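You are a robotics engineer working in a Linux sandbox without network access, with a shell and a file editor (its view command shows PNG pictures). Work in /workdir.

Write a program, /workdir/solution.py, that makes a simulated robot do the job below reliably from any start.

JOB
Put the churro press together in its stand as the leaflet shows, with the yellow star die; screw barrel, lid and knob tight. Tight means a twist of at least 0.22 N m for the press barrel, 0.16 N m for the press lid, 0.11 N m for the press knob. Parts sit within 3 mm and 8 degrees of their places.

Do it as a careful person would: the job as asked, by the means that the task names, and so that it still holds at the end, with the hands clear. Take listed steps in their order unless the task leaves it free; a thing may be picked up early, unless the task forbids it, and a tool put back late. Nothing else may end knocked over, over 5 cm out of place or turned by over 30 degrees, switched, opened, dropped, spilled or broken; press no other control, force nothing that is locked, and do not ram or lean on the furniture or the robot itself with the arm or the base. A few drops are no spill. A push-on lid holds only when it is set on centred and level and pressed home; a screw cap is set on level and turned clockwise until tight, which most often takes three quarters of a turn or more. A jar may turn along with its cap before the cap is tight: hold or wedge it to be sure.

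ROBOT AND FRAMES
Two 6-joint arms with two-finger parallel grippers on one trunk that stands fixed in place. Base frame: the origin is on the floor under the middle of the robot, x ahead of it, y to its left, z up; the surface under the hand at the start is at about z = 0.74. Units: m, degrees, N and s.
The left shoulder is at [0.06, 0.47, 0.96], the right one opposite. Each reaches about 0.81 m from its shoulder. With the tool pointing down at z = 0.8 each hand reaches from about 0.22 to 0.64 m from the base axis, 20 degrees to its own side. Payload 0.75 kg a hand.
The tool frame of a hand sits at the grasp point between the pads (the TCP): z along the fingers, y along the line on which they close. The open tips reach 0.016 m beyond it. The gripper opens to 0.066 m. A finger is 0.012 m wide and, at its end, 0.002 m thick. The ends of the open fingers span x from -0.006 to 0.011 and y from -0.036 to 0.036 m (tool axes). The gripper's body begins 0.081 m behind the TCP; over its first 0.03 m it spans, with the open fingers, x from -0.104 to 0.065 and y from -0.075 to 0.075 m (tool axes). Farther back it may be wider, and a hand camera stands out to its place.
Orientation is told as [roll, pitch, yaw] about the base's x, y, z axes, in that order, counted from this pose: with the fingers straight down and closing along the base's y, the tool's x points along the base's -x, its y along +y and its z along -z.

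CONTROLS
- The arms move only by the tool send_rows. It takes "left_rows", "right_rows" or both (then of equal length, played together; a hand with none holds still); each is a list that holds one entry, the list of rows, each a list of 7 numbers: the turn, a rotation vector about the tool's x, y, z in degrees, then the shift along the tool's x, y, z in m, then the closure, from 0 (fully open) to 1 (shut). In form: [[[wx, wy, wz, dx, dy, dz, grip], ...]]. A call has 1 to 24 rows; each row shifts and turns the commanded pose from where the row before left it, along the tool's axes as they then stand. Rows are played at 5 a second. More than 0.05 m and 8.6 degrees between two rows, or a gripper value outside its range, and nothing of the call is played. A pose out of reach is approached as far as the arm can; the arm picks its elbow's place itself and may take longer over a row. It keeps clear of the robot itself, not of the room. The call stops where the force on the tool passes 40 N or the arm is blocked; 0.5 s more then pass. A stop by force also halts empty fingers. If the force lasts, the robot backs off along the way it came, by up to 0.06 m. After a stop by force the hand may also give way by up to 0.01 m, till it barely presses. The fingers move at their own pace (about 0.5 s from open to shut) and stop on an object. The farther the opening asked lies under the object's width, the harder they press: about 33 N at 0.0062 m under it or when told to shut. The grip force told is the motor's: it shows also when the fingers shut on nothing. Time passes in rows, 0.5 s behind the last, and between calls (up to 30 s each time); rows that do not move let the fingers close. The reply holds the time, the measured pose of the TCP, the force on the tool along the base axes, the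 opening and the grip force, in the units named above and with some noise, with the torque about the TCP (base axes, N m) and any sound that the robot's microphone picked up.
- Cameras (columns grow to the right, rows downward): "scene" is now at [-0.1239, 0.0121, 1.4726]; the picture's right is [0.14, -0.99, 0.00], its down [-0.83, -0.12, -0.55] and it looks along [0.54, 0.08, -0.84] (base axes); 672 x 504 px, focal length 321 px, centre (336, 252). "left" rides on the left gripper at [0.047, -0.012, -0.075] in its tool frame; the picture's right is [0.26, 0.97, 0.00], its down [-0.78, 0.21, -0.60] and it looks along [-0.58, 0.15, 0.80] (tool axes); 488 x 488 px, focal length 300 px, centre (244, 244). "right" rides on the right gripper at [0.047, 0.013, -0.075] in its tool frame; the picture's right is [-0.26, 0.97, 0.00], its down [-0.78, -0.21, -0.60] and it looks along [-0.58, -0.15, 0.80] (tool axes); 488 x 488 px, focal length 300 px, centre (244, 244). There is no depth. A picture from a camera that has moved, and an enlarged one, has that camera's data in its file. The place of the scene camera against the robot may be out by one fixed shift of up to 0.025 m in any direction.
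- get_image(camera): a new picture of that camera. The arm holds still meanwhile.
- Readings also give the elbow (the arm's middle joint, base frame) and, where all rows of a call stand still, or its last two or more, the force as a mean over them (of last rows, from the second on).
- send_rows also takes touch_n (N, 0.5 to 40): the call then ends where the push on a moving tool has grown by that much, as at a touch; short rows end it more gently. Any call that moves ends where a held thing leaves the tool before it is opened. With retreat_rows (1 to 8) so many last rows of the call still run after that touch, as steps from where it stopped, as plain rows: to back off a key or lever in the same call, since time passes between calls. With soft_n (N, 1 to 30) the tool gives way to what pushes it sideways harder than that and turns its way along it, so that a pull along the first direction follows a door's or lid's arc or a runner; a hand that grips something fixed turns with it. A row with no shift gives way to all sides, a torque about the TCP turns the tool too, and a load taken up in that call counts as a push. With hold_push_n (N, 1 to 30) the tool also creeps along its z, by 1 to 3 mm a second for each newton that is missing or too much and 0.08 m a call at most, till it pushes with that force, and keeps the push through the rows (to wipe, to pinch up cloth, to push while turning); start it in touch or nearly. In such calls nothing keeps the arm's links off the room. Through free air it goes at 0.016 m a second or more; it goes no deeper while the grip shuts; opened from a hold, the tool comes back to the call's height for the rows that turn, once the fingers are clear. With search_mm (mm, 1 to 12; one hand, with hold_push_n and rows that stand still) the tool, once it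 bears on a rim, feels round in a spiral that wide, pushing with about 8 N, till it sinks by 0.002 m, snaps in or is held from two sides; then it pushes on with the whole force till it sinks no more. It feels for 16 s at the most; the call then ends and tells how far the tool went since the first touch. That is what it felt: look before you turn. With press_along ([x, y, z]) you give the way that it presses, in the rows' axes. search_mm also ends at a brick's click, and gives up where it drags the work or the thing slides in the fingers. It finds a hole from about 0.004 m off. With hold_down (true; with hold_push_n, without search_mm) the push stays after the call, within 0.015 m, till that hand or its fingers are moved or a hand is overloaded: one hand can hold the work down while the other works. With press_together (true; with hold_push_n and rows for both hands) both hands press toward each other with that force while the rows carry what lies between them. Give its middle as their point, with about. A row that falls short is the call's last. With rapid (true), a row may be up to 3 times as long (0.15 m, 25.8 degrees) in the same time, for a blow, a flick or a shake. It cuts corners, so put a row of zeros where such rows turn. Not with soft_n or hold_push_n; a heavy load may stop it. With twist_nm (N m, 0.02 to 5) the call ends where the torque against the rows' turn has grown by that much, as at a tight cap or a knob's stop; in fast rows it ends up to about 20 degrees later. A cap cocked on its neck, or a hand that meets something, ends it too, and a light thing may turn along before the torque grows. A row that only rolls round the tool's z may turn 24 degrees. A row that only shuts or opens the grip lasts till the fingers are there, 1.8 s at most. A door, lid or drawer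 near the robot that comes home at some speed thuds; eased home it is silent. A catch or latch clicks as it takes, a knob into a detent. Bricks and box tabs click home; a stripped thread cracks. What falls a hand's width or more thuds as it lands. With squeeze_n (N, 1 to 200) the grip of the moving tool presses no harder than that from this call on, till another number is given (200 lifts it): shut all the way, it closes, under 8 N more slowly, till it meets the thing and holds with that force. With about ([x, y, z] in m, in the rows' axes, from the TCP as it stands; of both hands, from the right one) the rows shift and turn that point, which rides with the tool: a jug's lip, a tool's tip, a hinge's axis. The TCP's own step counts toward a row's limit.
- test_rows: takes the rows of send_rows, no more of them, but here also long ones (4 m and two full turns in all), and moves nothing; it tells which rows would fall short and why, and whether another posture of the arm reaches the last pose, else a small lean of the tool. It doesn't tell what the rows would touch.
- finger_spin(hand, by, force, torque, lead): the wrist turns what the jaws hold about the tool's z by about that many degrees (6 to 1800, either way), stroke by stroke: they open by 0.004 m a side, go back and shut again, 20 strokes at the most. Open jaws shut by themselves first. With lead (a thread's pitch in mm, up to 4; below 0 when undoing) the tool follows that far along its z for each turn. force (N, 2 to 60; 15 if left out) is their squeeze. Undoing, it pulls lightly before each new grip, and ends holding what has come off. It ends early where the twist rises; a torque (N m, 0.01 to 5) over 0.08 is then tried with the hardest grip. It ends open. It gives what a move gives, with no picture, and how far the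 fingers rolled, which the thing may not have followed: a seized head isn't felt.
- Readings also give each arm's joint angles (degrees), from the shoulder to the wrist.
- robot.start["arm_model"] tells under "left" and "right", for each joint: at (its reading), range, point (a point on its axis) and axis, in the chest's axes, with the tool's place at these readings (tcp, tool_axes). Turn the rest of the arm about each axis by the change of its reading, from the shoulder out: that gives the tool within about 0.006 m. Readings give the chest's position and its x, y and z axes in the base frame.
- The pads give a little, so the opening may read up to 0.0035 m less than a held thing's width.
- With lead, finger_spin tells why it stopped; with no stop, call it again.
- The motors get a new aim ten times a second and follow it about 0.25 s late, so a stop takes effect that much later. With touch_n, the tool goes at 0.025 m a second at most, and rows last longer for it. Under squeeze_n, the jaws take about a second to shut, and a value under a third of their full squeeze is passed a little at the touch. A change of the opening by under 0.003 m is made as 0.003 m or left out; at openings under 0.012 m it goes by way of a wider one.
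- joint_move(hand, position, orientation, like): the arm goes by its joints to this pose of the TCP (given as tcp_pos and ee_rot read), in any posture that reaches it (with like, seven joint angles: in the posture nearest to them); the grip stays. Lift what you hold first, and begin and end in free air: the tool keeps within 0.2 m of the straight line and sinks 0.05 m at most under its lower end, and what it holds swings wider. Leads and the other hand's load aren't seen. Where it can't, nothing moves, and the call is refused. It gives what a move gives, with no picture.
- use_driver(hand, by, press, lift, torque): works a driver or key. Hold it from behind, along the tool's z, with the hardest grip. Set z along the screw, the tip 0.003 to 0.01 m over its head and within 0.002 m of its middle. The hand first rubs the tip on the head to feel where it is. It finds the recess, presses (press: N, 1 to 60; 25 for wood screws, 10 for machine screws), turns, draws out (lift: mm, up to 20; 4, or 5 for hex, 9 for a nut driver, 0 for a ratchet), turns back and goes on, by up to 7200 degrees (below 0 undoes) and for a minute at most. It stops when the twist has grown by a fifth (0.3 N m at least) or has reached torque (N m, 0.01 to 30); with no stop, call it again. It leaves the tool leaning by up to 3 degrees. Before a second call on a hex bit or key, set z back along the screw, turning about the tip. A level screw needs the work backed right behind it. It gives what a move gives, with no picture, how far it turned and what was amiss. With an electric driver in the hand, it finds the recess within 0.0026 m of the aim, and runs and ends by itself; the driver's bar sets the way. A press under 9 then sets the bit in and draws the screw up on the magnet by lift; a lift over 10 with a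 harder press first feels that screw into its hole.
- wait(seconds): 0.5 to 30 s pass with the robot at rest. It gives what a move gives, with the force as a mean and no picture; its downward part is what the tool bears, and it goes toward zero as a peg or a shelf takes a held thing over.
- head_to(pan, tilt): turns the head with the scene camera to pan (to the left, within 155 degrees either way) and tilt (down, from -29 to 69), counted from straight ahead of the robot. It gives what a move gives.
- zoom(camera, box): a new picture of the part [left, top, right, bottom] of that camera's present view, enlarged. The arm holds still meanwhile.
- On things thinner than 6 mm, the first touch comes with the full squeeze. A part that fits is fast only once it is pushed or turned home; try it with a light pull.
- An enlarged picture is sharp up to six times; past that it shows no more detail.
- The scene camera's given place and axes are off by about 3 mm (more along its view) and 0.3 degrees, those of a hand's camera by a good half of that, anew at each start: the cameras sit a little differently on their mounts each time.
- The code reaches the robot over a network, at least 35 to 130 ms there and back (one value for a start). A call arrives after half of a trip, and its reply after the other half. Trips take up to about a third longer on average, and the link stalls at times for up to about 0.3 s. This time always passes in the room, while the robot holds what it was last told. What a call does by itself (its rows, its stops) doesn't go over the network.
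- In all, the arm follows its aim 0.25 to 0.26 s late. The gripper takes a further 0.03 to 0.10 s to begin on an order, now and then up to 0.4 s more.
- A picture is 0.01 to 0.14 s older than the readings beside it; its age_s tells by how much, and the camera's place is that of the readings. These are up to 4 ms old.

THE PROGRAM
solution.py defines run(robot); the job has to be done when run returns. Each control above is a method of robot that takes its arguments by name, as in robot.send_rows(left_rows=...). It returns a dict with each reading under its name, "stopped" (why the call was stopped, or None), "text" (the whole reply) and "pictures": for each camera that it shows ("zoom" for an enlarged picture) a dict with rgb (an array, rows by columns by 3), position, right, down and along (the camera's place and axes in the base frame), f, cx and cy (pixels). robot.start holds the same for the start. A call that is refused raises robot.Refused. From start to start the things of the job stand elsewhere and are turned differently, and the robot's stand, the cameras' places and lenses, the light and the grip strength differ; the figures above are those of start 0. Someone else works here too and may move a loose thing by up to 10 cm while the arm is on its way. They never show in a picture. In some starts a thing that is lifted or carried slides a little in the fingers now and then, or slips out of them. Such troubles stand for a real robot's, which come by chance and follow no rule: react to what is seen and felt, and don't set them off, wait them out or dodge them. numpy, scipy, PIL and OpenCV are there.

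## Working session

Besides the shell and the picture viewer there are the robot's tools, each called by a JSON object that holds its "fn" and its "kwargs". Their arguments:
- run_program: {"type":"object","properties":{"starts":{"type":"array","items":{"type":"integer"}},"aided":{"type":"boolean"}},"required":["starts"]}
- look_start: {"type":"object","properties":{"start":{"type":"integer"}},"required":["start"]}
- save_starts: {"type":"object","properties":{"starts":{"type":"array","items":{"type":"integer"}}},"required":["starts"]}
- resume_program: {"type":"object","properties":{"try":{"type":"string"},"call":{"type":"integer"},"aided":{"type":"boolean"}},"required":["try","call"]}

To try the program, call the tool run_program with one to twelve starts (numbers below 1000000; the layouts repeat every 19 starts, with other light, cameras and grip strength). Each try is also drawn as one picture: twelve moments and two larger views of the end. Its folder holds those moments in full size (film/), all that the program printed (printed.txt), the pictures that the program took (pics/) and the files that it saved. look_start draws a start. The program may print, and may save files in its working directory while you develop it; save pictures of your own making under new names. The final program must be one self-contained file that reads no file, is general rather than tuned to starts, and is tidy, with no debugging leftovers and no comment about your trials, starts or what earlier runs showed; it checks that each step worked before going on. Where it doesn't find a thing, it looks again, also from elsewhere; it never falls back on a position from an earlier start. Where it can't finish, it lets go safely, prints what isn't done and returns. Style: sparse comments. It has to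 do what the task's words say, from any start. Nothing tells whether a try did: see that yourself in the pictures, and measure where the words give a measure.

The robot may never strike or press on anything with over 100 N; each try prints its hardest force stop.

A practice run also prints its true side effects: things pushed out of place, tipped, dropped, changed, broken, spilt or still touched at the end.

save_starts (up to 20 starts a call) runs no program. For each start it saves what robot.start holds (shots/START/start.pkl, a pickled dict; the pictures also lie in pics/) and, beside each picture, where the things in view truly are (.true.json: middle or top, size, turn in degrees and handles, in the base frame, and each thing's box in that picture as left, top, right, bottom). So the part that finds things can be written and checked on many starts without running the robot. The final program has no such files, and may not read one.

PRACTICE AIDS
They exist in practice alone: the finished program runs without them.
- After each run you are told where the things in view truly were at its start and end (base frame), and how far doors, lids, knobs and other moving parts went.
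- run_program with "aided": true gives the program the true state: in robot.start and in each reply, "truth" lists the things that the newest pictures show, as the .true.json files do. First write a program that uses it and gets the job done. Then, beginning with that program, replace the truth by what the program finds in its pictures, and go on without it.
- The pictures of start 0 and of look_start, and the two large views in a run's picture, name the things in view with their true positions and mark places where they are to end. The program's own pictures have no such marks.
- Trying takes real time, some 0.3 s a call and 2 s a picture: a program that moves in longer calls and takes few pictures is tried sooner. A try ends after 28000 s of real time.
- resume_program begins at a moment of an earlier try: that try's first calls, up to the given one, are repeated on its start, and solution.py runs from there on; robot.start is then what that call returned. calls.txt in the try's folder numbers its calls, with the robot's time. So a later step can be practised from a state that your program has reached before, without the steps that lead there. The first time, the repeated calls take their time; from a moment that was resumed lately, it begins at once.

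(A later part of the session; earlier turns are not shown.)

```bash
cd /workdir; ls; ls dev; wc -l src/*.py; cat src/j_job.py
```

```text
dev
pics
runs
shots
solution.py
src
start0
v
V.pkl
build.py
crop.py
ed.py
env0.py
kin0.py
lay.py
lg.sh
lib.py
mont.py
obs0.pkl
old_lower.txt
par.json
plot.py
shapes0.py
sm.sh
src_old1
src_old2
src_old3
src_old4
src_old5
src_old6
src_old7
t1.py
t2.py
t3.py
t4.py
t5.py
t6.py
t7.py
t8.py
t8b.py
t9.py
top.py
tr.sh
u1.py
u10.py
u11.py
u12.py
u13.py
u14.py
u15.py
u16.py
u17.py
u2.py
u3.py
u4.py
u5.py
u6.py
u7.py
u8.py
u9.py
v1.py
v2.py
v3.py
v4.py
v5.py
v6.py
v7.py
v8.py
v9.py
vis0.py
w1.py
x1.py
x10.py
x11.py
x12.py
x13.py
x14.py
x2.py
x3.py
x4.py
x5.py
x6.py
x7.py
x8.py
x9.py
z_dev.py
  127 src/a_geom.py
   78 src/b_kin.py
  170 src/c_shapes.py
  134 src/d_vision.py
  157 src/dd_find.py
  194 src/e_world.py
  258 src/f_arm.py
  198 src/g_eyes.py
  184 src/i_plan.py
  415 src/j_job.py
 1915 total
# ----------------------------------------------------------------- the job

class Job:
    def __init__(self, robot):
        self.robot, self.world = robot, World()
        self.world.read(robot.start)
        self.arms = [Arm(robot, self.world, hand) for hand in SIDE]
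        self.eyes = Eyes(robot, self.world)
        self.turned = dict.fromkeys(SEATS, 0.0)

    # ---- finding and fetching

    def park(self, but=None):
        for arm in self.arms:
            if arm is not but:
                arm.park()

    def locate(self, *names):
        """Makes sure of where these things are, and the stand and the tall parts."""
        self.park()
        self.eyes.survey()
        for name in ('stand', *TALL, *names):
            if name not in self.world.holder:
                self.eyes.hunt(self.arms, name)
                self.park()

    def prepare(self):
        self.locate()
        for arm in self.arms:
            self.eyes.calibrate(arm)
            arm.park()
            note('CAL', np.degrees(self.world.zeros(arm.hand)))

    def hover(self, arm, name, G, back):
        """Waits over a part and looks at it; tells whether it still is where it was."""
        world, before = self.world, self.world.pose(name)
        self.park(but=arm)
        arm.open()
        arm.travel(world.joints(arm.hand, backed(before @ G, back)))
        if not (self.eyes.check(name, arm.hand, 0.015) or world.holder[name] and self.eyes.check(name, 'scene')):
            self.eyes.lose(name)
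            raise Trouble(f'the {name} is not where it was')
        moved = offset(before, world.pose(name))
        return norm(moved[:3]) < 0.012 and norm(moved[3:]) < 12 * DEG

    def seize(self, arm, name, grip, goal):
        arm.open(grip.width + GAPE)
        way, overlap = goal[:3, 2], np.clip(SHAPES[name].height - apply(grip.T, UP * FINGERTIP)[2], 0, 0.012)
        arm.line_up(backed(goal, overlap + 0.007), PAD, way, 1.2 * MM)
        if (arm.lower(backed(goal, 0.003), PAD, way, 3.5 * MM) or arm.lower(goal, PAD, way, push=3 * MM)) > 0.004:
            raise Trouble(f'something is in the way of the {arm.hand} hand')
        arm.close(grip.force)
        note('CLOSED', name, '%.1f' % (arm.opening / MM), arm.reply[arm.hand + '_grip_force'], show(arm.miss(goal, PAD)))
        if not (arm.gripping and -0.35 * grip.width - 0.002 < arm.opening - grip.width < 0.003):
            raise Trouble(f'the fingers missed the {name}')

    def take_hold(self, arm, name, grip, goal):
        T = self.world.pose(name)
        self.seize(arm, name, grip, goal)
        centring = arm.miss(goal, PAD)[:3] @ arm.tool[:3, 1] * arm.tool[:3, 1]
        give = ([2.5, 1.5, 0.7], [2, 2, 1]) if name == 'seal' else ([0.8, 0.6, 0.6], 0.8)
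        self.world.put(name, shifted(T, -centring), *give, arm.hand)

    def seen_in_hand(self, arm, name):
        cameras = ('scene', arm.hand) if name in TALL else (arm.hand, 'scene')
        return arm.gripping and any(self.eyes.check(name, camera, reach)
                                    for camera in cameras for reach in (0.006, SHAPES[name].size))

    def still_held(self, arm, name):
        if not self.seen_in_hand(arm, name):
            raise Trouble(f'the {name} has slipped')
        note('  in hand', name, '%.1f' % (arm.opening / MM), where(pose(DOWN) @ self.world.local(name)), truth(name))

    def pick(self, arm, name, grip):
        world = self.world
        for _ in range(3):
            cost, G = take(arm, name, grip, world.pose(name))
            if not np.isfinite(cost):
                raise Trouble(f'the {name} is out of reach')
            if self.hover(arm, name, G, grip.back):
                break
        note('PICK', name, where(world.pose(name)), truth(name))
        self.take_hold(arm, name, grip, world.pose(name) @ G)
        arm.glide(shifted(arm.tool, UP * 0.04))
        self.still_held(arm, name)

    def let_go(self, arm, back):
        arm.relax()
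        arm.open(arm.opening + GAPE)
        arm.glide(backed(arm.tool, back))

    def set_down(self, arm, name, wish=None):
        """Sets a held part down, if it can on the spot wished for."""
        world, back = self.world, GRIPS[name][0].back + 0.02 * (name == 'barrel')
        spots = [] if wish is None else [wish]
        for tilt in {0, SIDEWAYS.get(name, 0)}:
            spots += free_spots(world, self.eyes.ground, name, tilt * DEG)
        for attempt in range(6):
            inside = world.local(name)
            ways = [take(arm, name, Grip(inv(inside), 0, arm.opening, 0, back), spot) for spot in spots]
            costs = [cost + (spot is not wish) * (8 + 5 * lean(spot)) for (cost, _), spot in zip(ways, spots)]
            if not np.isfinite(costs).any():
                break
            best = np.argmin(costs)
            spot = spots[best] @ ways[best][1] @ inside
            arm.travel(world.joints(arm.hand, shifted(spot, UP * 0.035) @ inv(inside)))
            self.eyes.check(name, arm.hand if name in TALL else 'scene')
            unsure = 0 if self.seen_in_hand(arm, name) else 0.01
            if norm(offset(inside, world.local(name))[3:]) > (3 + 2 * attempt) * DEG:
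                continue
            goal, foot = spot @ inv(world.local(name)), world.local(name)[:3, 3]
            arm.line_up(shifted(goal, UP * (0.011 + unsure)), foot, within=2 * MM)
            left = arm.lower(shifted(goal, -UP * (0.005 + unsure)), foot, push=2 * MM)
            note('LANDED %.1f' % (left / MM - 5))
            if left < 0.01 + 0.002 * attempt + 2 * unsure:
                world.put(name, pose(spot[:3, :3], [*world.pose(name)[:2, 3], spot[2, 3]]), [2, 2, 0.5], [0.5, 0.5, 3])
                self.let_go(arm, back)
                note('SET DOWN', name, where(world.pose(name)), truth(name))
                return
            arm.glide(shifted(arm.tool, UP * 0.025))
            spots.pop(best)
        raise Trouble(f'there is no room to set the {name} down')

    def fetch(self, name):
        """Gets a part into the hand that can fit it."""
        for _ in range(5):
            arm, grip, spot = plan(self.arms, self.eyes.ground, name)
            arm.failures[id(grip)] += 1
            self.pick(arm, name, grip)
            for each in self.arms:
                each.failures.clear()
            if spot is None:
                return arm, grip
            self.set_down(arm, name, spot)
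            self.locate(name)
        raise Trouble(f'the {name} does not come within reach')

    def bring_stand(self):
        """Slides the stand by its collar to where the hands can work."""
        world = self.world
        for _ in range(4):
            self.locate()
            note('STAND', where(world.pose('stand')), truth('stand'))
            move = work_spot(world, self.eyes.ground)
            if not move.any():
                return
            arm, grip, G, leg = towing(self.arms, move)
            if self.hover(arm, 'stand', G, grip.back):
                arm.failures[id(grip)] += 1
                goal = world.pose('stand') @ G
                self.seize(arm, 'stand', grip, goal)
                try:
                    arm.tow(shifted(goal, leg), PAD)
                finally:
                    world.lay('stand', arm.tool @ inv(G))
                self.let_go(arm, grip.back)

    # ---- fitting

    def above(self, name, R, height, aside=0):
        """The tool's pose that has a held part at this height over the table, on the axis of what guides it there."""
        seat = SEATS[name]
        guide, level = ('barrel', seat.release) if name == 'lid' and height < 0.205 else (seat.onto, seat.entry)
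        T = self.world.pose(guide)
        mouth = apply(T, UP * (TABLE + level - T[2, 3]))[:2] + aside
        return pose(R, [*mouth, TABLE + height]) @ inv(self.world.local(name))

    def insert(self, arm, name, grip):
        """Lowers a held part onto its seat, or onto the start of its thread."""
        world, eyes, seat = self.world, self.eyes, SEATS[name]
        world.offered.add(name)
        for attempt in range(7):
            cost, turn = fit_in(arm, name, world.local(name), grip.width)
            if not np.isfinite(cost):
                raise Trouble(f'the {name} sits badly in the hand')
            T = world.pose('stand') @ turn @ inv(world.local(name))
            arm.travel(world.joints(arm.hand, lookout(arm.hand, name, T)))
            if not eyes.sees('stand', 'scene', arm.hand):
                raise Trouble('the stand is not where it was')
            if seat.onto != 'stand':
                eyes.sees(seat.onto, 'scene', arm.hand)
            eyes.check(name, arm.hand if name in TALL else 'scene')
            self.still_held(arm, name)

            R = levelled(world.pose('stand') @ turn)[:3, :3]
            aside = 0.2 * MM * attempt * (attempt > 1) * rz(2.4 * attempt)[:2, 0]
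            left = self.sink(arm, name, R, aside)
            note('SUNK', name, 'left %.1f' % (left / MM), where(inv(world.pose('stand')) @ world.pose(name)))
            if left < seat.short and (name != 'knob' or self.knob_holds(arm, R, aside)):
                return
            arm.glide(self.above(name, R, seat.over + 0.015), 0.03)
        raise Trouble(f'the {name} does not go into its place')

    def sink(self, arm, name, R, aside):
        """Gives how far above its mark the part has come to rest."""
        seat, foot = SEATS[name], self.world.local(name)[:3, 3]
        end = seat.release - 0.003 * (seat.release - seat.rest < 0.01)
        arm.glide(self.above(name, R, seat.over + 0.02, aside))
        arm.line_up(self.above(name, R, seat.over + 0.011, aside), foot)
        for height, step, push in ((seat.entry + 0.007, 4, 4), (seat.entry - 0.005, 1.5, 4),
                                   (seat.release + 0.009, 6, 14 if name == 'piston' else 4), (end, 1.5, 4)):
            if arm.lower(self.above(name, R, max(height, end), aside), foot, step=step * MM, push=push * MM):
                break
        return self.world.pose(name)[2, 3] - TABLE - seat.release

    def knob_holds(self, arm, R, aside):
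        """Lifts the knob a little: if its thread has caught, the bar comes along."""
        world, bar = self.world, self.world.pose('bar')
        arm.roll(40 * DEG)
        seated = self.above('knob', rz(-40 * DEG) @ R, SEATS['knob'].release, aside)
        arm.glide(shifted(seated, UP * 0.012), 0.03)
        caught = self.eyes.sees('bar', 'scene', arm.hand, reach=0.015) and world.pose('bar')[2, 3] > bar[2, 3] + 0.003
        note('CAUGHT', caught, where(world.local('bar')), truth('bar'))
        world.put('bar', pose(world.pose('bar')[:3, :3], bar[:3, 3]), 1, [0.8, 0.8, 3], 'stand')
        if caught:
            self.turned['knob'] = 40 * DEG
            arm.glide(shifted(seated, UP * 0.003), 0.02)
            arm.lower(shifted(seated, -UP * 0.003), world.local('knob')[:3, 3])
        return caught

    def leave(self, arm, name, back):
        """Lets go of a part that should now stand on the press's axis."""
        world = self.world
        T = levelled(inv(world.pose('stand')) @ world.pose(name))
        T[:3, 3] = [*T[:2, 3] * (0.6 if name in ('bar', 'knob') else 0), self.due_height(name)]
        world.put(name, world.pose('stand') @ T, [0.5, 0.5, 1.5] if T[2, 3] < 0.2 else 1.2, [0.8, 0.8, 3], 'stand')
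        self.let_go(arm, back)

    def sits(self, name, within):
        T = self.world.local(name)
        return self.world.holder[name] == 'stand' and abs(T[2, 3] - SEATS[name].rest) < within and lean(T) < 6 * DEG

    def inspect(self, arm, name):
        """Makes sure that a part is in its place."""
        if not self.eyes.sees(name, arm.hand, 'scene'):
            arm.park()
            if not self.eyes.check(name, 'scene', 0.015):
                self.world.forget(name)
                raise Trouble(f'the {name} is not in the press')
        note('SITS', name, where(self.world.local(name)), truth(name))
        if not self.sits(name, 2.5 * MM):
            raise Trouble(f'the {name} does not sit right')

    # ---- screwing

    def thread_left(self, name):
        """The angle that a thread should still have to go."""
        return (SEATS[name].release - SEATS[name].rest) / THREADS[name].pitch * 2 * np.pi - self.turned[name]

    def due_height(self, name):
        lift = max(self.thread_left(name), 0) * THREADS[name].pitch / (2 * np.pi) if name in THREADS else 0
        return SEATS[name].rest + lift

    def regrip(self, arm, name):
        """Grips a part of the press from straight above, with the wrist wound back. Gives the part's height."""
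        world, grip = self.world, next(grip for grip in GRIPS[name] if not grip.tilt)
        G = turns(name) @ grip.T
        q = world.joints(arm.hand, backed(levelled(world.pose(name)) @ G, 0.02))
        best = abs(q[:, 5] - LOWEST[5] - 11 * DEG).argmin()
        if abs(q[best] - arm.q)[:5].max() < 0.2:
            arm.roll(q[best, 5] - arm.q[5], 20 * DEG)
            if not (self.eyes.check(name, arm.hand) or self.eyes.check(name, 'scene')):
                raise Trouble(f'the {name} is not where it was')
        else:
            self.hover(arm, name, G[best], SEATS[name].over - SEATS[name].rest + 0.02)
        note('REGRIP', name, where(world.local(name)), truth(name))
        height = world.local(name)[2, 3]
        self.take_hold(arm, name, grip, levelled(world.pose(name)) @ G[best])
        return height

    def start_thread_anew(self, arm, name):
        R, release = levelled(self.world.pose(name))[:3, :3], SEATS[name].release
        arm.line_up(self.above(name, R, release + 0.009), self.world.local(name)[:3, 3], within=MM)
        arm.lower(self.above(name, R, release - 0.003), self.world.local(name)[:3, 3])
        note('ANEW', name, where(inv(self.world.pose('stand')) @ self.world.pose(name)))
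        self.turned[name] = 0.0

    def stroke(self, arm, name, idle):
        """Screws as far as the wrist goes; tells whether the thread is tight. Notes its free twist in idle."""
        (pitch, twist, push), loads = THREADS[name], [0.0] * 6
        if push:
            arm.press(push)
        while arm.q[5] < HIGHEST[5] - 6 * DEG:
            left = self.thread_left(name)
            enough = twist * np.clip(1 + 0.03 * left, 0.8, 1)
            if np.mean(loads[-5 if push else -3:]) > enough:
                return True
            if push and left < 0.5 and 0.06 < np.mean(loads[-2:]) < enough + 0.01 and norm(arm.force) < 28:
                arm.press(3)
            step = np.clip(left - 50 * DEG, 5 * DEG, 80 * DEG)
            if loads[-1] > 0.13:
                step = (4 if push else 0.5 if loads[-1] > enough else 1.5) * DEG
            step = min(step, HIGHEST[5] - 4 * DEG - arm.q[5])
            arm.roll(step, 8 * DEG, pitch * step / (2 * np.pi), twist_nm=0.6)
            self.turned[name] += step
            if left > 0.5:
                idle.append(-arm.twist)
            loads.append(-arm.twist - np.median(idle))
            note('  screw', name, '%.0f twist %.2f lag %.2f' % (self.turned[name] / DEG, arm.twist, (arm.aim - arm.q)[5] / DEG), where(inv(self.world.pose('stand')) @ self.world.pose(name)), arm.force)
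        return False

    def tighten(self, arm, name):
        world, seat, idle = self.world, SEATS[name], [0.06]
        if world.held(arm.hand) and (lean(pose(DOWN) @ world.local(name)) > 3 * DEG
                                     or norm(world.local(name)[:2, 3]) > 2 * MM):
            self.leave(arm, name, 0.02)
        for _ in range(7 + int(self.thread_left(name) / 4)):
            if not world.held(arm.hand):
                height = self.regrip(arm, name)
                lag = height - self.due_height(name)
                if lag > 2 * MM and height < seat.release - MM:
                    self.turned[name] = (seat.release - height + 0.5 * MM) / THREADS[name].pitch * 2 * np.pi
                elif abs(lag) > 3 * MM or name != 'knob' and self.thread_left(name) < -2 * np.pi:
                    self.start_thread_anew(arm, name)
            tight = self.stroke(arm, name, idle) and self.thread_left(name) < 2 * np.pi
            self.leave(arm, name, 0.04 if tight else 0.02)
            if tight:
                note('TIGHT', name, 'idle %.2f' % np.median(idle))
                return
        raise Trouble(f'the {name} does not get tight')

    # ---- the steps

    def nearest_arm(self):
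        return self.arms[stretch(self.world.pose('stand')[:3, 3]).argmin()]

    def mount(self, name):
        world = self.world
        if 'stand' not in world.holder.values():
            self.bring_stand()
        self.locate(name)
        arm = self.nearest_arm()
        if world.holder[name]:
            self.eyes.check(name, 'scene')
        if not self.sits(name, 0.012 if name in THREADS else 0.003):
            self.turned[name] = 0.0
            arm, grip = self.fetch(name)
            self.insert(arm, name, grip)
            if name not in THREADS:
                self.leave(arm, name, grip.back)
        if name in THREADS:
            self.tighten(arm, name)
        arm.open()
        self.inspect(arm, name)

    def square_bar(self):
        """Turns the piston by its knob, the way that tightens, until the bar lies along the stand."""
        self.locate('bar')
        arm = self.nearest_arm()
        for _ in range(6):
            if not self.eyes.sees('bar', 'scene', arm.hand, reach=0.04):
                raise Trouble('the bar is not in view')
            askew = wrap(heading(self.world.local('bar')[:3, 0]), np.pi)
            note('BAR askew %.1f' % (askew / DEG), truth('bar'), truth('piston'), truth('knob'))
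            if abs(askew) < 4 * DEG:
                return
            self.regrip(arm, 'knob')
            arm.roll(askew % np.pi * (0.9 if askew % np.pi > 0.5 else 1), 4 * DEG, twist_nm=0.4)
            self.leave(arm, 'knob', 0.03)
            arm.open()
        raise Trouble('the bar does not turn with the knob')

    def unload(self, arm, name):
        world, seat = self.world, SEATS[name]
        *aside, height = (inv(world.pose('stand')) @ world.pose(name))[:3, 3]
        in_press = name in world.offered and norm(aside) < 0.015 and height < seat.over + 0.012
        if in_press and (height < seat.release + 0.002 or self.turned[name]):
            self.leave(arm, name, 0.03)
        elif arm.gripping:
            if in_press:
                arm.glide(shifted(arm.tool, UP * (seat.over + 0.015 - height)), 0.03)
            self.set_down(arm, name)
        else:
            world.forget(name)
            self.let_go(arm, 0.03)

    def recover(self):
        """Empties the hands safely and takes them out of the way."""
        for arm in self.arms:
            if name := self.world.held(arm.hand):
                self.unload(arm, name)
            elif arm.grip:
                self.let_go(arm, 0.03)
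            arm.open()
        self.park()

    def persist(self, step, *arguments):
        """Does a step; after a mishap tidies up, looks again and tries anew."""
        for attempt in range(8):
            try:
                if attempt:
                    self.recover()
                return step(*arguments)
            except (Trouble, self.robot.Refused) as trouble:
                note_trouble(trouble)
                if attempt == 7:
                    raise Trouble(trouble) from None
                print(f'Trying again: {trouble}.')


def run(robot):
    job = Job(robot)
    steps = [('look round', job.prepare), *((f'fit the {name}', job.mount, name) for name in SEATS),
             ('square the bar', job.square_bar)]
    try:
        while steps:
            job.persist(*steps[0][1:])
            steps.pop(0)
        print('The press is assembled.')
    except Trouble as trouble:
        print(f'Stopped: {trouble}. Not done: {", ".join(step[0] for step in steps)}.')
    try:
        job.persist(job.recover)
    except Trouble as trouble:
        print(f'The hands are not clear: {trouble}.')
```

```bash
cd /workdir; cat src/g_eyes.py src/e_world.py
```

```text
# ----------------------------------------------------------------- looking

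# How far, in mm and degrees, a thing may have shifted unseen.
PLAY = {'hand': ([3, 0.6, 3], [1, 6, 1]), 'stand': ([1, 1, 2], [1.5, 1.5, 8]), 'flat': ([5, 5, 0.1], [0.05, 0.05, 6]),
        'loose': (4, 6)}
LANDMARKS = ('stand', 'ring', 'die', 'green die', 'white die', 'lid', 'bar')


class Eyes:
    def __init__(self, robot, world):
        self.robot, self.world, self.ground = robot, world, None
        self.focal = {camera: data['f'] for camera, data in robot.start['pictures'].items()}
        self.sightings, self.vain = dict.fromkeys(SIDE, 0), dict.fromkeys(LOOKS, 0)

    def face_table(self):
        self.robot.head_to(pan=5, tilt=52)
        self.robot.wait(seconds=0.5)
        data = self.robot.get_image(camera='scene')['pictures']['scene']
        R = Rotation.from_matrix(np.stack([data['right'], data['down'], data['along']], 1)).as_matrix()
        self.world.unknown('scene', pose(R, data['position']), covariance(12, 0.35))

    def zoom(self, camera, low, high):
        return self.robot.zoom(camera=camera, box=np.r_[low, high].round(2).tolist())['pictures']['zoom']

    def mosaic(self, camera):
        """A wide picture pieced together from enlarged ones."""
        corner, factor, columns = ((84, 120), 4, 3) if camera == 'scene' else ((0, 0), 2, 2)
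        size = FRAME[camera] / factor
        tiles = [[self.zoom(camera, corner + size * (i, j), corner + size * (i + 1, j + 1)) for i in range(columns)]
                 for j in range(2)]
        return Picture(dict(tiles[0][0], rgb=np.vstack([np.hstack([tile['rgb'] for tile in row]) for row in tiles])))

    def close_up(self, camera, points, margin):
        """A picture enlarged round points of the room; None where they are out of view."""
        P, frame, f = apply(inv(self.world.pose(camera)), points), FRAME[camera], self.focal[camera]
        P = P[P[:, 2] > 0.02]
        low = ((P[:, :2] - margin) / P[:, 2:] * f + frame / 2).min(0, initial=9e9).clip(0, frame)
        high = ((P[:, :2] + margin) / P[:, 2:] * f + frame / 2).max(0, initial=0).clip(0, frame)
        if (high - low).min() < 5:
            return None
        half = frame / 2 * np.clip(((high - low) / frame).max(), 1 / 6, 1)
        if half[0] > 0.45 * frame[0]:
            return Picture(self.robot.get_image(camera=camera)['pictures'][camera])
        middle = np.clip((low + high) / 2, half, frame - half)
        return Picture(self.zoom(camera, middle - half, middle + half))

    def variants(self, name, cov):
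        """The moves, in its own axes, that a thing may have made unseen."""
        holder = self.world.holder[name]
        if holder in SIDE:
            pad = inv(self.world.local(name)) @ pose(p=PAD)
            swings = [*map(ry, np.radians(range(-60, 61, 5))), *map(rx, np.radians([-15, -8, 8, 15]))]
            slides = [pose(p=self.world.pose(name)[2, :3] * z * MM) for z in (3, -3, -6, -10)]
            return [pad @ pose(R) @ inv(pad) for R in swings] + slides
        if holder and name == 'bar':
            return [pose(rz(a)) for a in np.radians(range(0, 180, 6))]
        if holder:
            cocked = [pose(rot(np.cross(UP, unit(edge)) * tilt * DEG), edge) @ pose(p=-edge)
                      for edge in circle(SHAPES[name].radius / MM, 0) for tilt in (10, 20) if name not in THREADS]
            return [pose(p=UP * z * MM) for z in (-6, -3, 3, 6)] + cocked * (name not in TALL)
        spread, axes = np.linalg.eigh(cov[:3, :3])
        return [pose(p=axes[:, 2] * k * max(np.sqrt(spread[2]), 2 * MM)) for k in (-3, -2, -1, 1, 2, 3)]

    def check(self, name, camera, reach=0.006, picture=None):
        """Tells whether a thing is within reach of where it should be (None if hidden), and learns from it."""
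        world, shape, holder = self.world, SHAPES[name], self.world.holder[name]
        (T, cov), hidden = world.expect(camera, name), world.screen(camera, [name])
        edges = shape.outline(inv(T)[:3, 3])[0]
        edges = edges[~hidden(apply(T, edges))]
        reach += 2 * np.sqrt(np.trace(cov[:3, :3]))
        picture = len(edges) > 20 and (picture or self.close_up(camera, apply(world.pose(name), edges), reach))
        if not picture:
            note('  hidden', name, camera)
            return None
        mm, degrees = PLAY['hand' if holder in SIDE else holder or ('flat' if name in HEAVY else 'loose')]
        doubt, play = 2 * cov + covariance(0.6, 0.3), covariance(mm, degrees, world.local(name)[:3, :3])
        pixels = int(min(min(reach, 0.02) * picture.f / norm(apply(T, edges)).mean(), 160))
        fit = picture.fit(shape, T, hidden, doubt)
        if fit.score < 0.88 or world.surprise(camera, name, fit) > 20:
            slid = picture.slide(shape, T, hidden, pixels)
            for share in (0.1, 1):
                other = picture.fit(shape, slid, hidden, doubt + share * play)
                fit = other if other.score > fit.score + 0.03 else fit
        if fit.score < 0.72 and name not in ROUGH:
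            others = [picture.fit(shape, picture.slide(shape, T @ move, hidden, pixels), hidden, doubt + 0.2 * play)
                      for move in self.variants(name, cov)]
            other = max(others, key=lambda other: other.score * min(other.share, fit.share) ** 0.5)
            note('   variants %.2f -> %.2f share %.2f' % (fit.score, other.score, other.share))
            fit = other if other.score > max(fit.score + 0.08, 0.66) else fit
        note_fit(world, picture, camera, name, T, fit, hidden)
        if fit.score < LOOKS[name].score:
            return None if fit.share < 0.3 else False
        if world.surprise(camera, name, fit) > (25 if holder in SIDE and name in TALL else 50):
            if holder:
                world.put(name, world.pose(camera) @ fit.T, mm, degrees, holder)
            else:
                world.lay(name, world.pose(camera) @ fit.T)
        world.learn(camera, name, fit)
        return True

    def sees(self, name, *cameras, reach=0.006):
        """Looks with each of the cameras."""
        return any([self.check(name, camera, reach) for camera in cameras])

    def seated(self, name):
        """Tells whether a part that was lost sits in the press."""
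        world, seat = self.world, SEATS[name]
        world.put(name, shifted(world.pose('stand'), UP * seat.rest), [1, 1, 3], [1.5, 1.5, 5], 'stand')
        if not (self.check(name, 'scene', 0.01) and norm(world.local(name)[:2, 3]) < 0.004
                and abs(world.local(name)[2, 3] - seat.rest - 0.003) < 0.006):
            world.forget(name)
        return name in world.holder

    def lose(self, name):
        """Notes where a thing was sought in vain, lest something that only looks like it mislead again."""
        self.vain[name] += distances(self.world, [name], 0.01) < 0.01
        self.world.forget(name)

    def find(self, name, camera, picture):
        if camera == 'scene':
            area = self.ground.open & (self.vain[name] < 2)
        else:
            area = self.ground.open | self.ground.open.any(0) & (GRID[..., 0] < 0.25)
        fit = search(picture, self.world, camera, name, area)
        if fit:
            self.world.lay(name, self.world.pose(camera) @ fit.T)
            self.world.learn(camera, name, fit)
        note('FIND', name, camera, fit and '%.2f %s' % (fit.score, where(self.world.pose(name))), truth(name))
        return bool(fit)

    def survey(self):
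        """Looks over the whole table: forgets the things that have gone and seeks all that are missing."""
        if 'scene' not in self.world.slot:
            self.face_table()
        world, picture = self.world, self.mosaic('scene')
        for name in world.loose():
            if self.check(name, 'scene', 0.004, picture) is False:
                world.forget(name)
        for group in (HEAVY, [name for name in LOOKS if name not in HEAVY]):
            self.ground = Ground(picture, world)
            for name in group:
                if not (name in world.holder or name in world.offered and self.seated(name)):
                    self.find(name, 'scene', picture)
        self.ground = Ground(picture, world)
        world.keep_out = world.keep_out or self.ground.bulks
        note_survey(world, picture)

    def viewpoints(self, arm, point, distances, room):
        """Random postures from which the arm's camera looks at a point."""
        random, mount, poses = arm.random, MOUNT[arm.hand], []
        for _ in range(200):
            R = rot(np.r_[random.uniform(-0.7, 0.7, 2), 0]) @ rz(random.uniform(-np.pi, np.pi)) @ DOWN
            ahead = unit(np.r_[random.uniform(-0.15, 0.15, 2), 1]) * random.uniform(*distances)
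            ray = rot([0, 0.3, 0]) @ mount[:3, :3] @ ahead
            poses.append(pose(R, point - R @ (mount[:3, 3] + ray)))
        q = self.world.joints(arm.hand, np.array(poses))
        return q[(leeway(q) > 0.05) & (q[:, 2] > 50 * DEG) & (arm.clearance(q) > room)]

    def calibrate(self, arm):
        """Looks at things from the postures that tell most about how the arm differs from its readings."""
        world, floor = self.world, covariance(0.25, 0.25)
        views = [(name, q) for name in LANDMARKS if name in world.holder and self.sightings[arm.hand] < 10
                 for q in self.viewpoints(arm, world.pose(name)[:3, 3], (0.17, 0.27), 0.045)[:40]]

        def worth(view):
            cov = world.expect(arm.hand, *view)[1][:5, :5]
            gain = np.linalg.slogdet(np.eye(5) + np.linalg.solve(floor[:5, :5], cov))[1]
            return gain - 0.4 * abs(view[1] - arm.q).max()

        while views and self.sightings[arm.hand] < 10:
            name, q = views.pop(int(np.argmax([worth(view) for view in views])))
            arm.travel(q, 0.04)
            if self.check(name, arm.hand):
                self.sightings[arm.hand] += 1
            elif self.check(name, 'scene') is False:
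                raise Trouble(f'the {name} is not where it was')

    def hunt(self, arms, name):
        """Seeks a thing with the hands' cameras, from high up, first where the head sees least."""
        world = self.world
        unseen = self.ground.open * (0.1 + covered(world, 'scene', TRAYS)) * (GRID[..., 0] < 0.62)
        if name in world.slot:
            unseen = unseen + (norm(GRID - world.pose(name)[:3, 3] * [1, 1, 0] - UP * TABLE) < 0.1)
        for _ in range(10):
            point = GRID.reshape(-1, 3)[ndimage.uniform_filter(unseen, int(0.2 / CELL)).argmax()]
            unseen = unseen * (norm(GRID - point) > 0.13)
            arm, idle = sorted(arms, key=lambda arm: -SIDE[arm.hand] * point[1])
            idle.park()
            q = self.viewpoints(arm, point, (0.32, 0.42), 0.045)
            T = world.tool(arm.hand, q) @ MOUNT[arm.hand]
            steep = unit(T[:, :3, 3] - point - [0.1, 0, 0])[:, 2] * (T[:, 2, 3] > TABLE + 0.33)
            if steep.any():
                arm.travel(q[steep.argmax()], 0.04)
                if self.find(name, arm.hand, self.mosaic(arm.hand)):
                    return
        raise Trouble(f'the {name} is nowhere to be seen')


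# ------------------------------------------------------------- world model

def covariance(mm, degrees, R=np.eye(3)):
    """Of a pose with axes R, from its doubt along and about its parent's axes."""
    sd = np.r_[np.ones(3) * mm * MM, np.ones(3) * degrees * DEG]
    A = np.kron(np.eye(2), R)
    return A.T @ np.diag(sd ** 2) @ A


TRUNK = [(Shape().solid(rectangle(626, 1220), 0, 102), pose(p=[-0.13, 0, TABLE]))] + [
    (Shape().solid(88, 90, 165).solid(62, 90, 260), pose(p=[*T[:2, 3], TABLE])) for T in SHOULDER.values()]


class Sight:
    """A part's pose as one camera saw it, linearised about the present estimate."""

    def __init__(self, eye, thing, fit):
        self.eye, self.thing, self.T, self.at = eye, thing, fit.T, None
        ray = np.r_[max(0.002, 0.8 * fit.blur) * inv(fit.T)[:3, 3], 0, 0, 0]
        floor = (covariance(0.15, 0.15) + np.outer(ray, ray)) / max(fit.share, 0.2)
        self.info = np.linalg.inv(np.linalg.inv(fit.info + 1e-2 * np.eye(6)) + floor)

    def error(self, world):
        if self.at is None or abs(world.x[self.index] - self.at).max() > 0.002:
            T, self.J, self.index = world.predict(self.eye, self.thing)
            self.miss, self.at = offset(self.T, T), world.x[self.index]
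        return self.miss + self.J @ (world.x[self.index] - self.at)


class World:
    """Where the parts are, and how arms and cameras differ from their readings, fitted to all sightings."""

    def __init__(self):
        self.x, self.cov, self.prior = np.zeros(0), np.zeros((0, 0)), np.zeros((0, 0))
        self.slot, self.guess, self.sights = {}, [], []
        self.holder, self.keep_out, self.offered = {}, [], set()
        self.q, self.opening = {}, {}
        for hand in SIDE:
            self.unknown((hand, 'joints'), None, np.diag(np.radians([1.2, 0.8, 0.8, 3, 2, 3]) ** 2))
            self.unknown((hand, 'base'), SHOULDER[hand], covariance([3, 3, 2], [0.35, 0.35, 0.01]))
            self.unknown(hand, MOUNT[hand], covariance(1.8, 0.2))

    def read(self, reply):
        for hand in SIDE:
            R = Rotation.from_euler('xyz', reply[hand + '_ee_rot'], degrees=True).as_matrix() @ DOWN
            self.q[hand] = joints(inv(SHOULDER[hand]) @ pose(R, reply[hand + '_tcp_pos']))
            self.opening[hand] = reply[hand + '_gripper_width']

    def unknown(self, key, T, cov):
        self.slot[key] = len(self.guess)
        self.guess.append(T)
        self.x = np.r_[self.x, np.zeros(6)]
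        self.cov, self.prior = block_diag(self.cov, cov), block_diag(self.prior, np.linalg.inv(cov))

    def put(self, name, T, mm, degrees, holder=None):
        """From now on the part is about at T and goes along with its holder, a hand or the stand."""
        self.holder[name] = holder
        T = inv(self.frame(holder)) @ T
        self.unknown(name, T, covariance(mm, degrees, T[:3, :3]))

    def lay(self, name, T):
        """The thing rests by itself, about at T."""
        if name in HEAVY:
            self.put(name, pose(levelled(T)[:3, :3], [*T[:2, 3], TABLE]), [30, 30, 0.1], [0.05, 0.05, 10])
        elif lean(T) < 4 * DEG:
            self.put(name, levelled(T), [30, 30, 6], [1, 1, 10])
        else:
            self.put(name, T, [30, 30, 6], 8)

    def forget(self, name):
        self.put(name, self.pose(name), 50, 30)
        del self.holder[name]

    def value(self, slot):
        return nudged(self.guess[slot], self.x[6 * slot:6 * slot + 6])

    def local(self, key):
        return self.value(self.slot[key])

    def zeros(self, hand):
        return self.x.reshape(-1, 6)[self.slot[hand, 'joints']]

    def links(self, hand, q=None):
        return self.local((hand, 'base')) @ frames((self.q[hand] if q is None else q) + self.zeros(hand))

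    def tool(self, hand, q=None):
        return self.links(hand, q)[..., -1, :, :]

    def joints(self, hand, T):
        return joints(inv(self.local((hand, 'base'))) @ T) - self.zeros(hand)

    def frame(self, holder):
        return self.tool(holder) if holder in SIDE else self.local(holder) if holder else pose()

    def carrier(self, key):
        holder = key if key in SIDE else self.holder.get(key)
        return self.slot[key], holder, self.q[holder] if holder in SIDE else self.slot.get(holder)

    def pose(self, key):
        """Of a part or a camera, in the room."""
        return self.frame(self.carrier(key)[1]) @ self.local(key)

    def loose(self):
        return [name for name, holder in self.holder.items() if holder is None]

    def held(self, hand):
        return next((name for name, holder in self.holder.items() if holder == hand), None)

    def chain(self, slot, holder, state):
        T, motions = self.value(slot), {}
        if holder in SIDE:
            F = self.links(holder, state)
            T = F[-1] @ T
            motions = {self.slot[holder, 'base']: adjoint(self.local((holder, 'base'))),
                       self.slot[holder, 'joints']: jacobian(F, np.zeros(3))}
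        elif holder:
            T, motions = self.value(state) @ T, {state: adjoint(self.value(state))}
        return T, {**motions, slot: adjoint(T)}

    def predict(self, eye, thing):
        """A thing's pose in a camera's frame, and its derivative by the unknowns at index."""
        (C, ours), (T, its) = self.chain(*eye), self.chain(*thing)
        slots = sorted({*ours, *its})
        J = adjoint(inv(T)) @ np.hstack([its.get(k, 0) - ours.get(k, 0) for k in slots])
        return inv(C) @ T, J, (6 * np.array(slots)[:, None] + np.arange(6)).ravel()

    def expect(self, camera, name, q=None):
        eye = self.carrier(camera) if q is None else (self.slot[camera], camera, q)
        T, J, index = self.predict(eye, self.carrier(name))
        return T, J @ self.cov[np.ix_(index, index)] @ J.T

    def sight(self, camera, name, fit):
        rough = fit._replace(info=fit.info / 500)
        return Sight(self.carrier(camera), self.carrier(name), rough if name in ROUGH else fit)

    def surprise(self, camera, name, fit):
        sight = self.sight(camera, name, fit)
        miss = sight.error(self)
        return miss @ np.linalg.solve(self.expect(camera, name)[1] + np.linalg.inv(sight.info), miss)

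    def learn(self, camera, name, fit):
        self.sights.append(self.sight(camera, name, fit))
        for round_ in range(3):
            H, g = self.prior.copy(), self.prior @ self.x
            for sight in self.sights:
                miss = sight.error(self)
                new = round_ == 0 and sight is self.sights[-1]
                A = sight.J.T @ sight.info / (1 if new else 1 + miss @ sight.info @ miss / 15)
                H[np.ix_(sight.index, sight.index)] += A @ sight.J
                g[sight.index] += A @ miss
            self.x = self.x - np.linalg.solve(H, g)
        self.cov = np.linalg.inv(H)

    def bodies(self, skip=()):
        return TRUNK + [(SHAPES[name], self.pose(name)) for name, holder in self.holder.items()
                        if name not in skip and (holder != 'stand' or holder in self.holder)]

    def laden(self, name):
        """A thing's shape, with the parts that it carries as solids that hide its edges."""
        shape, heights = copy(SHAPES[name]), {part: self.local(part)[2, 3] for part in self.holder}
        shape.solids = shape.solids + [(section, z0 + z, z1 + z, hole) for part, z in heights.items()
                                       if self.holder[part] == name for section, z0, z1, hole in SHAPES[part].solids]
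        return shape

    def room(self, centres, radii, skip=()):
        """The least distance, up to 5 cm, from each set of balls to the things in the room."""
        P = centres.reshape(-1, 3)
        r = np.broadcast_to(radii, centres.shape[:-1]).ravel()
        least = np.minimum(P[:, 2] - r - TABLE, 0.05)
        for shape, T in self.bodies(skip) + self.keep_out:
            middle, size = apply(T, shape.middle), shape.size + 0.05
            near = np.flatnonzero(abs(P[:, 1] - middle[1]) < size + r)
            near = near[norm(P[near] - middle) < size + r[near]]
            least[near] = np.minimum(least[near], shape.distance(apply(inv(T), P[near])) - r[near])
        return least.reshape(centres.shape[:-1]).min(-1)

    def screen(self, camera, skip):
        """A function that tells which points, in the camera's frame, something else hides."""
        C = self.pose(camera)
        bodies = [(shape, inv(T) @ C) for shape, T in self.bodies(skip)]
        middles = np.array([apply(inv(M), shape.middle) for shape, M in bodies])
        sizes = np.array([shape.size for shape, _ in bodies])
        hands = [(inv(self.tool(hand)) @ C, self.opening[hand]) for hand in SIDE]
        arms = [arm_balls(self.links(hand), hand_balls(0)) for hand in SIDE if hand != camera]

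        def hidden(Q):
            near = balls_hide(Q, np.zeros(3), middles, sizes).any(0)
            masks = [shape.hides(apply(M, Q), M[:3, 3], 0.2 * MM) for (shape, M), ok in zip(bodies, near) if ok]
            masks += [fingers_hide(apply(M, Q), M[:3, 3], opening) for M, opening in hands]
            masks += [balls_hide(apply(C, Q), C[:3, 3], centres[r > 0], r[r > 0]).any(1) for centres, r in arms]
            return np.any(masks, 0)
        return hidden
```

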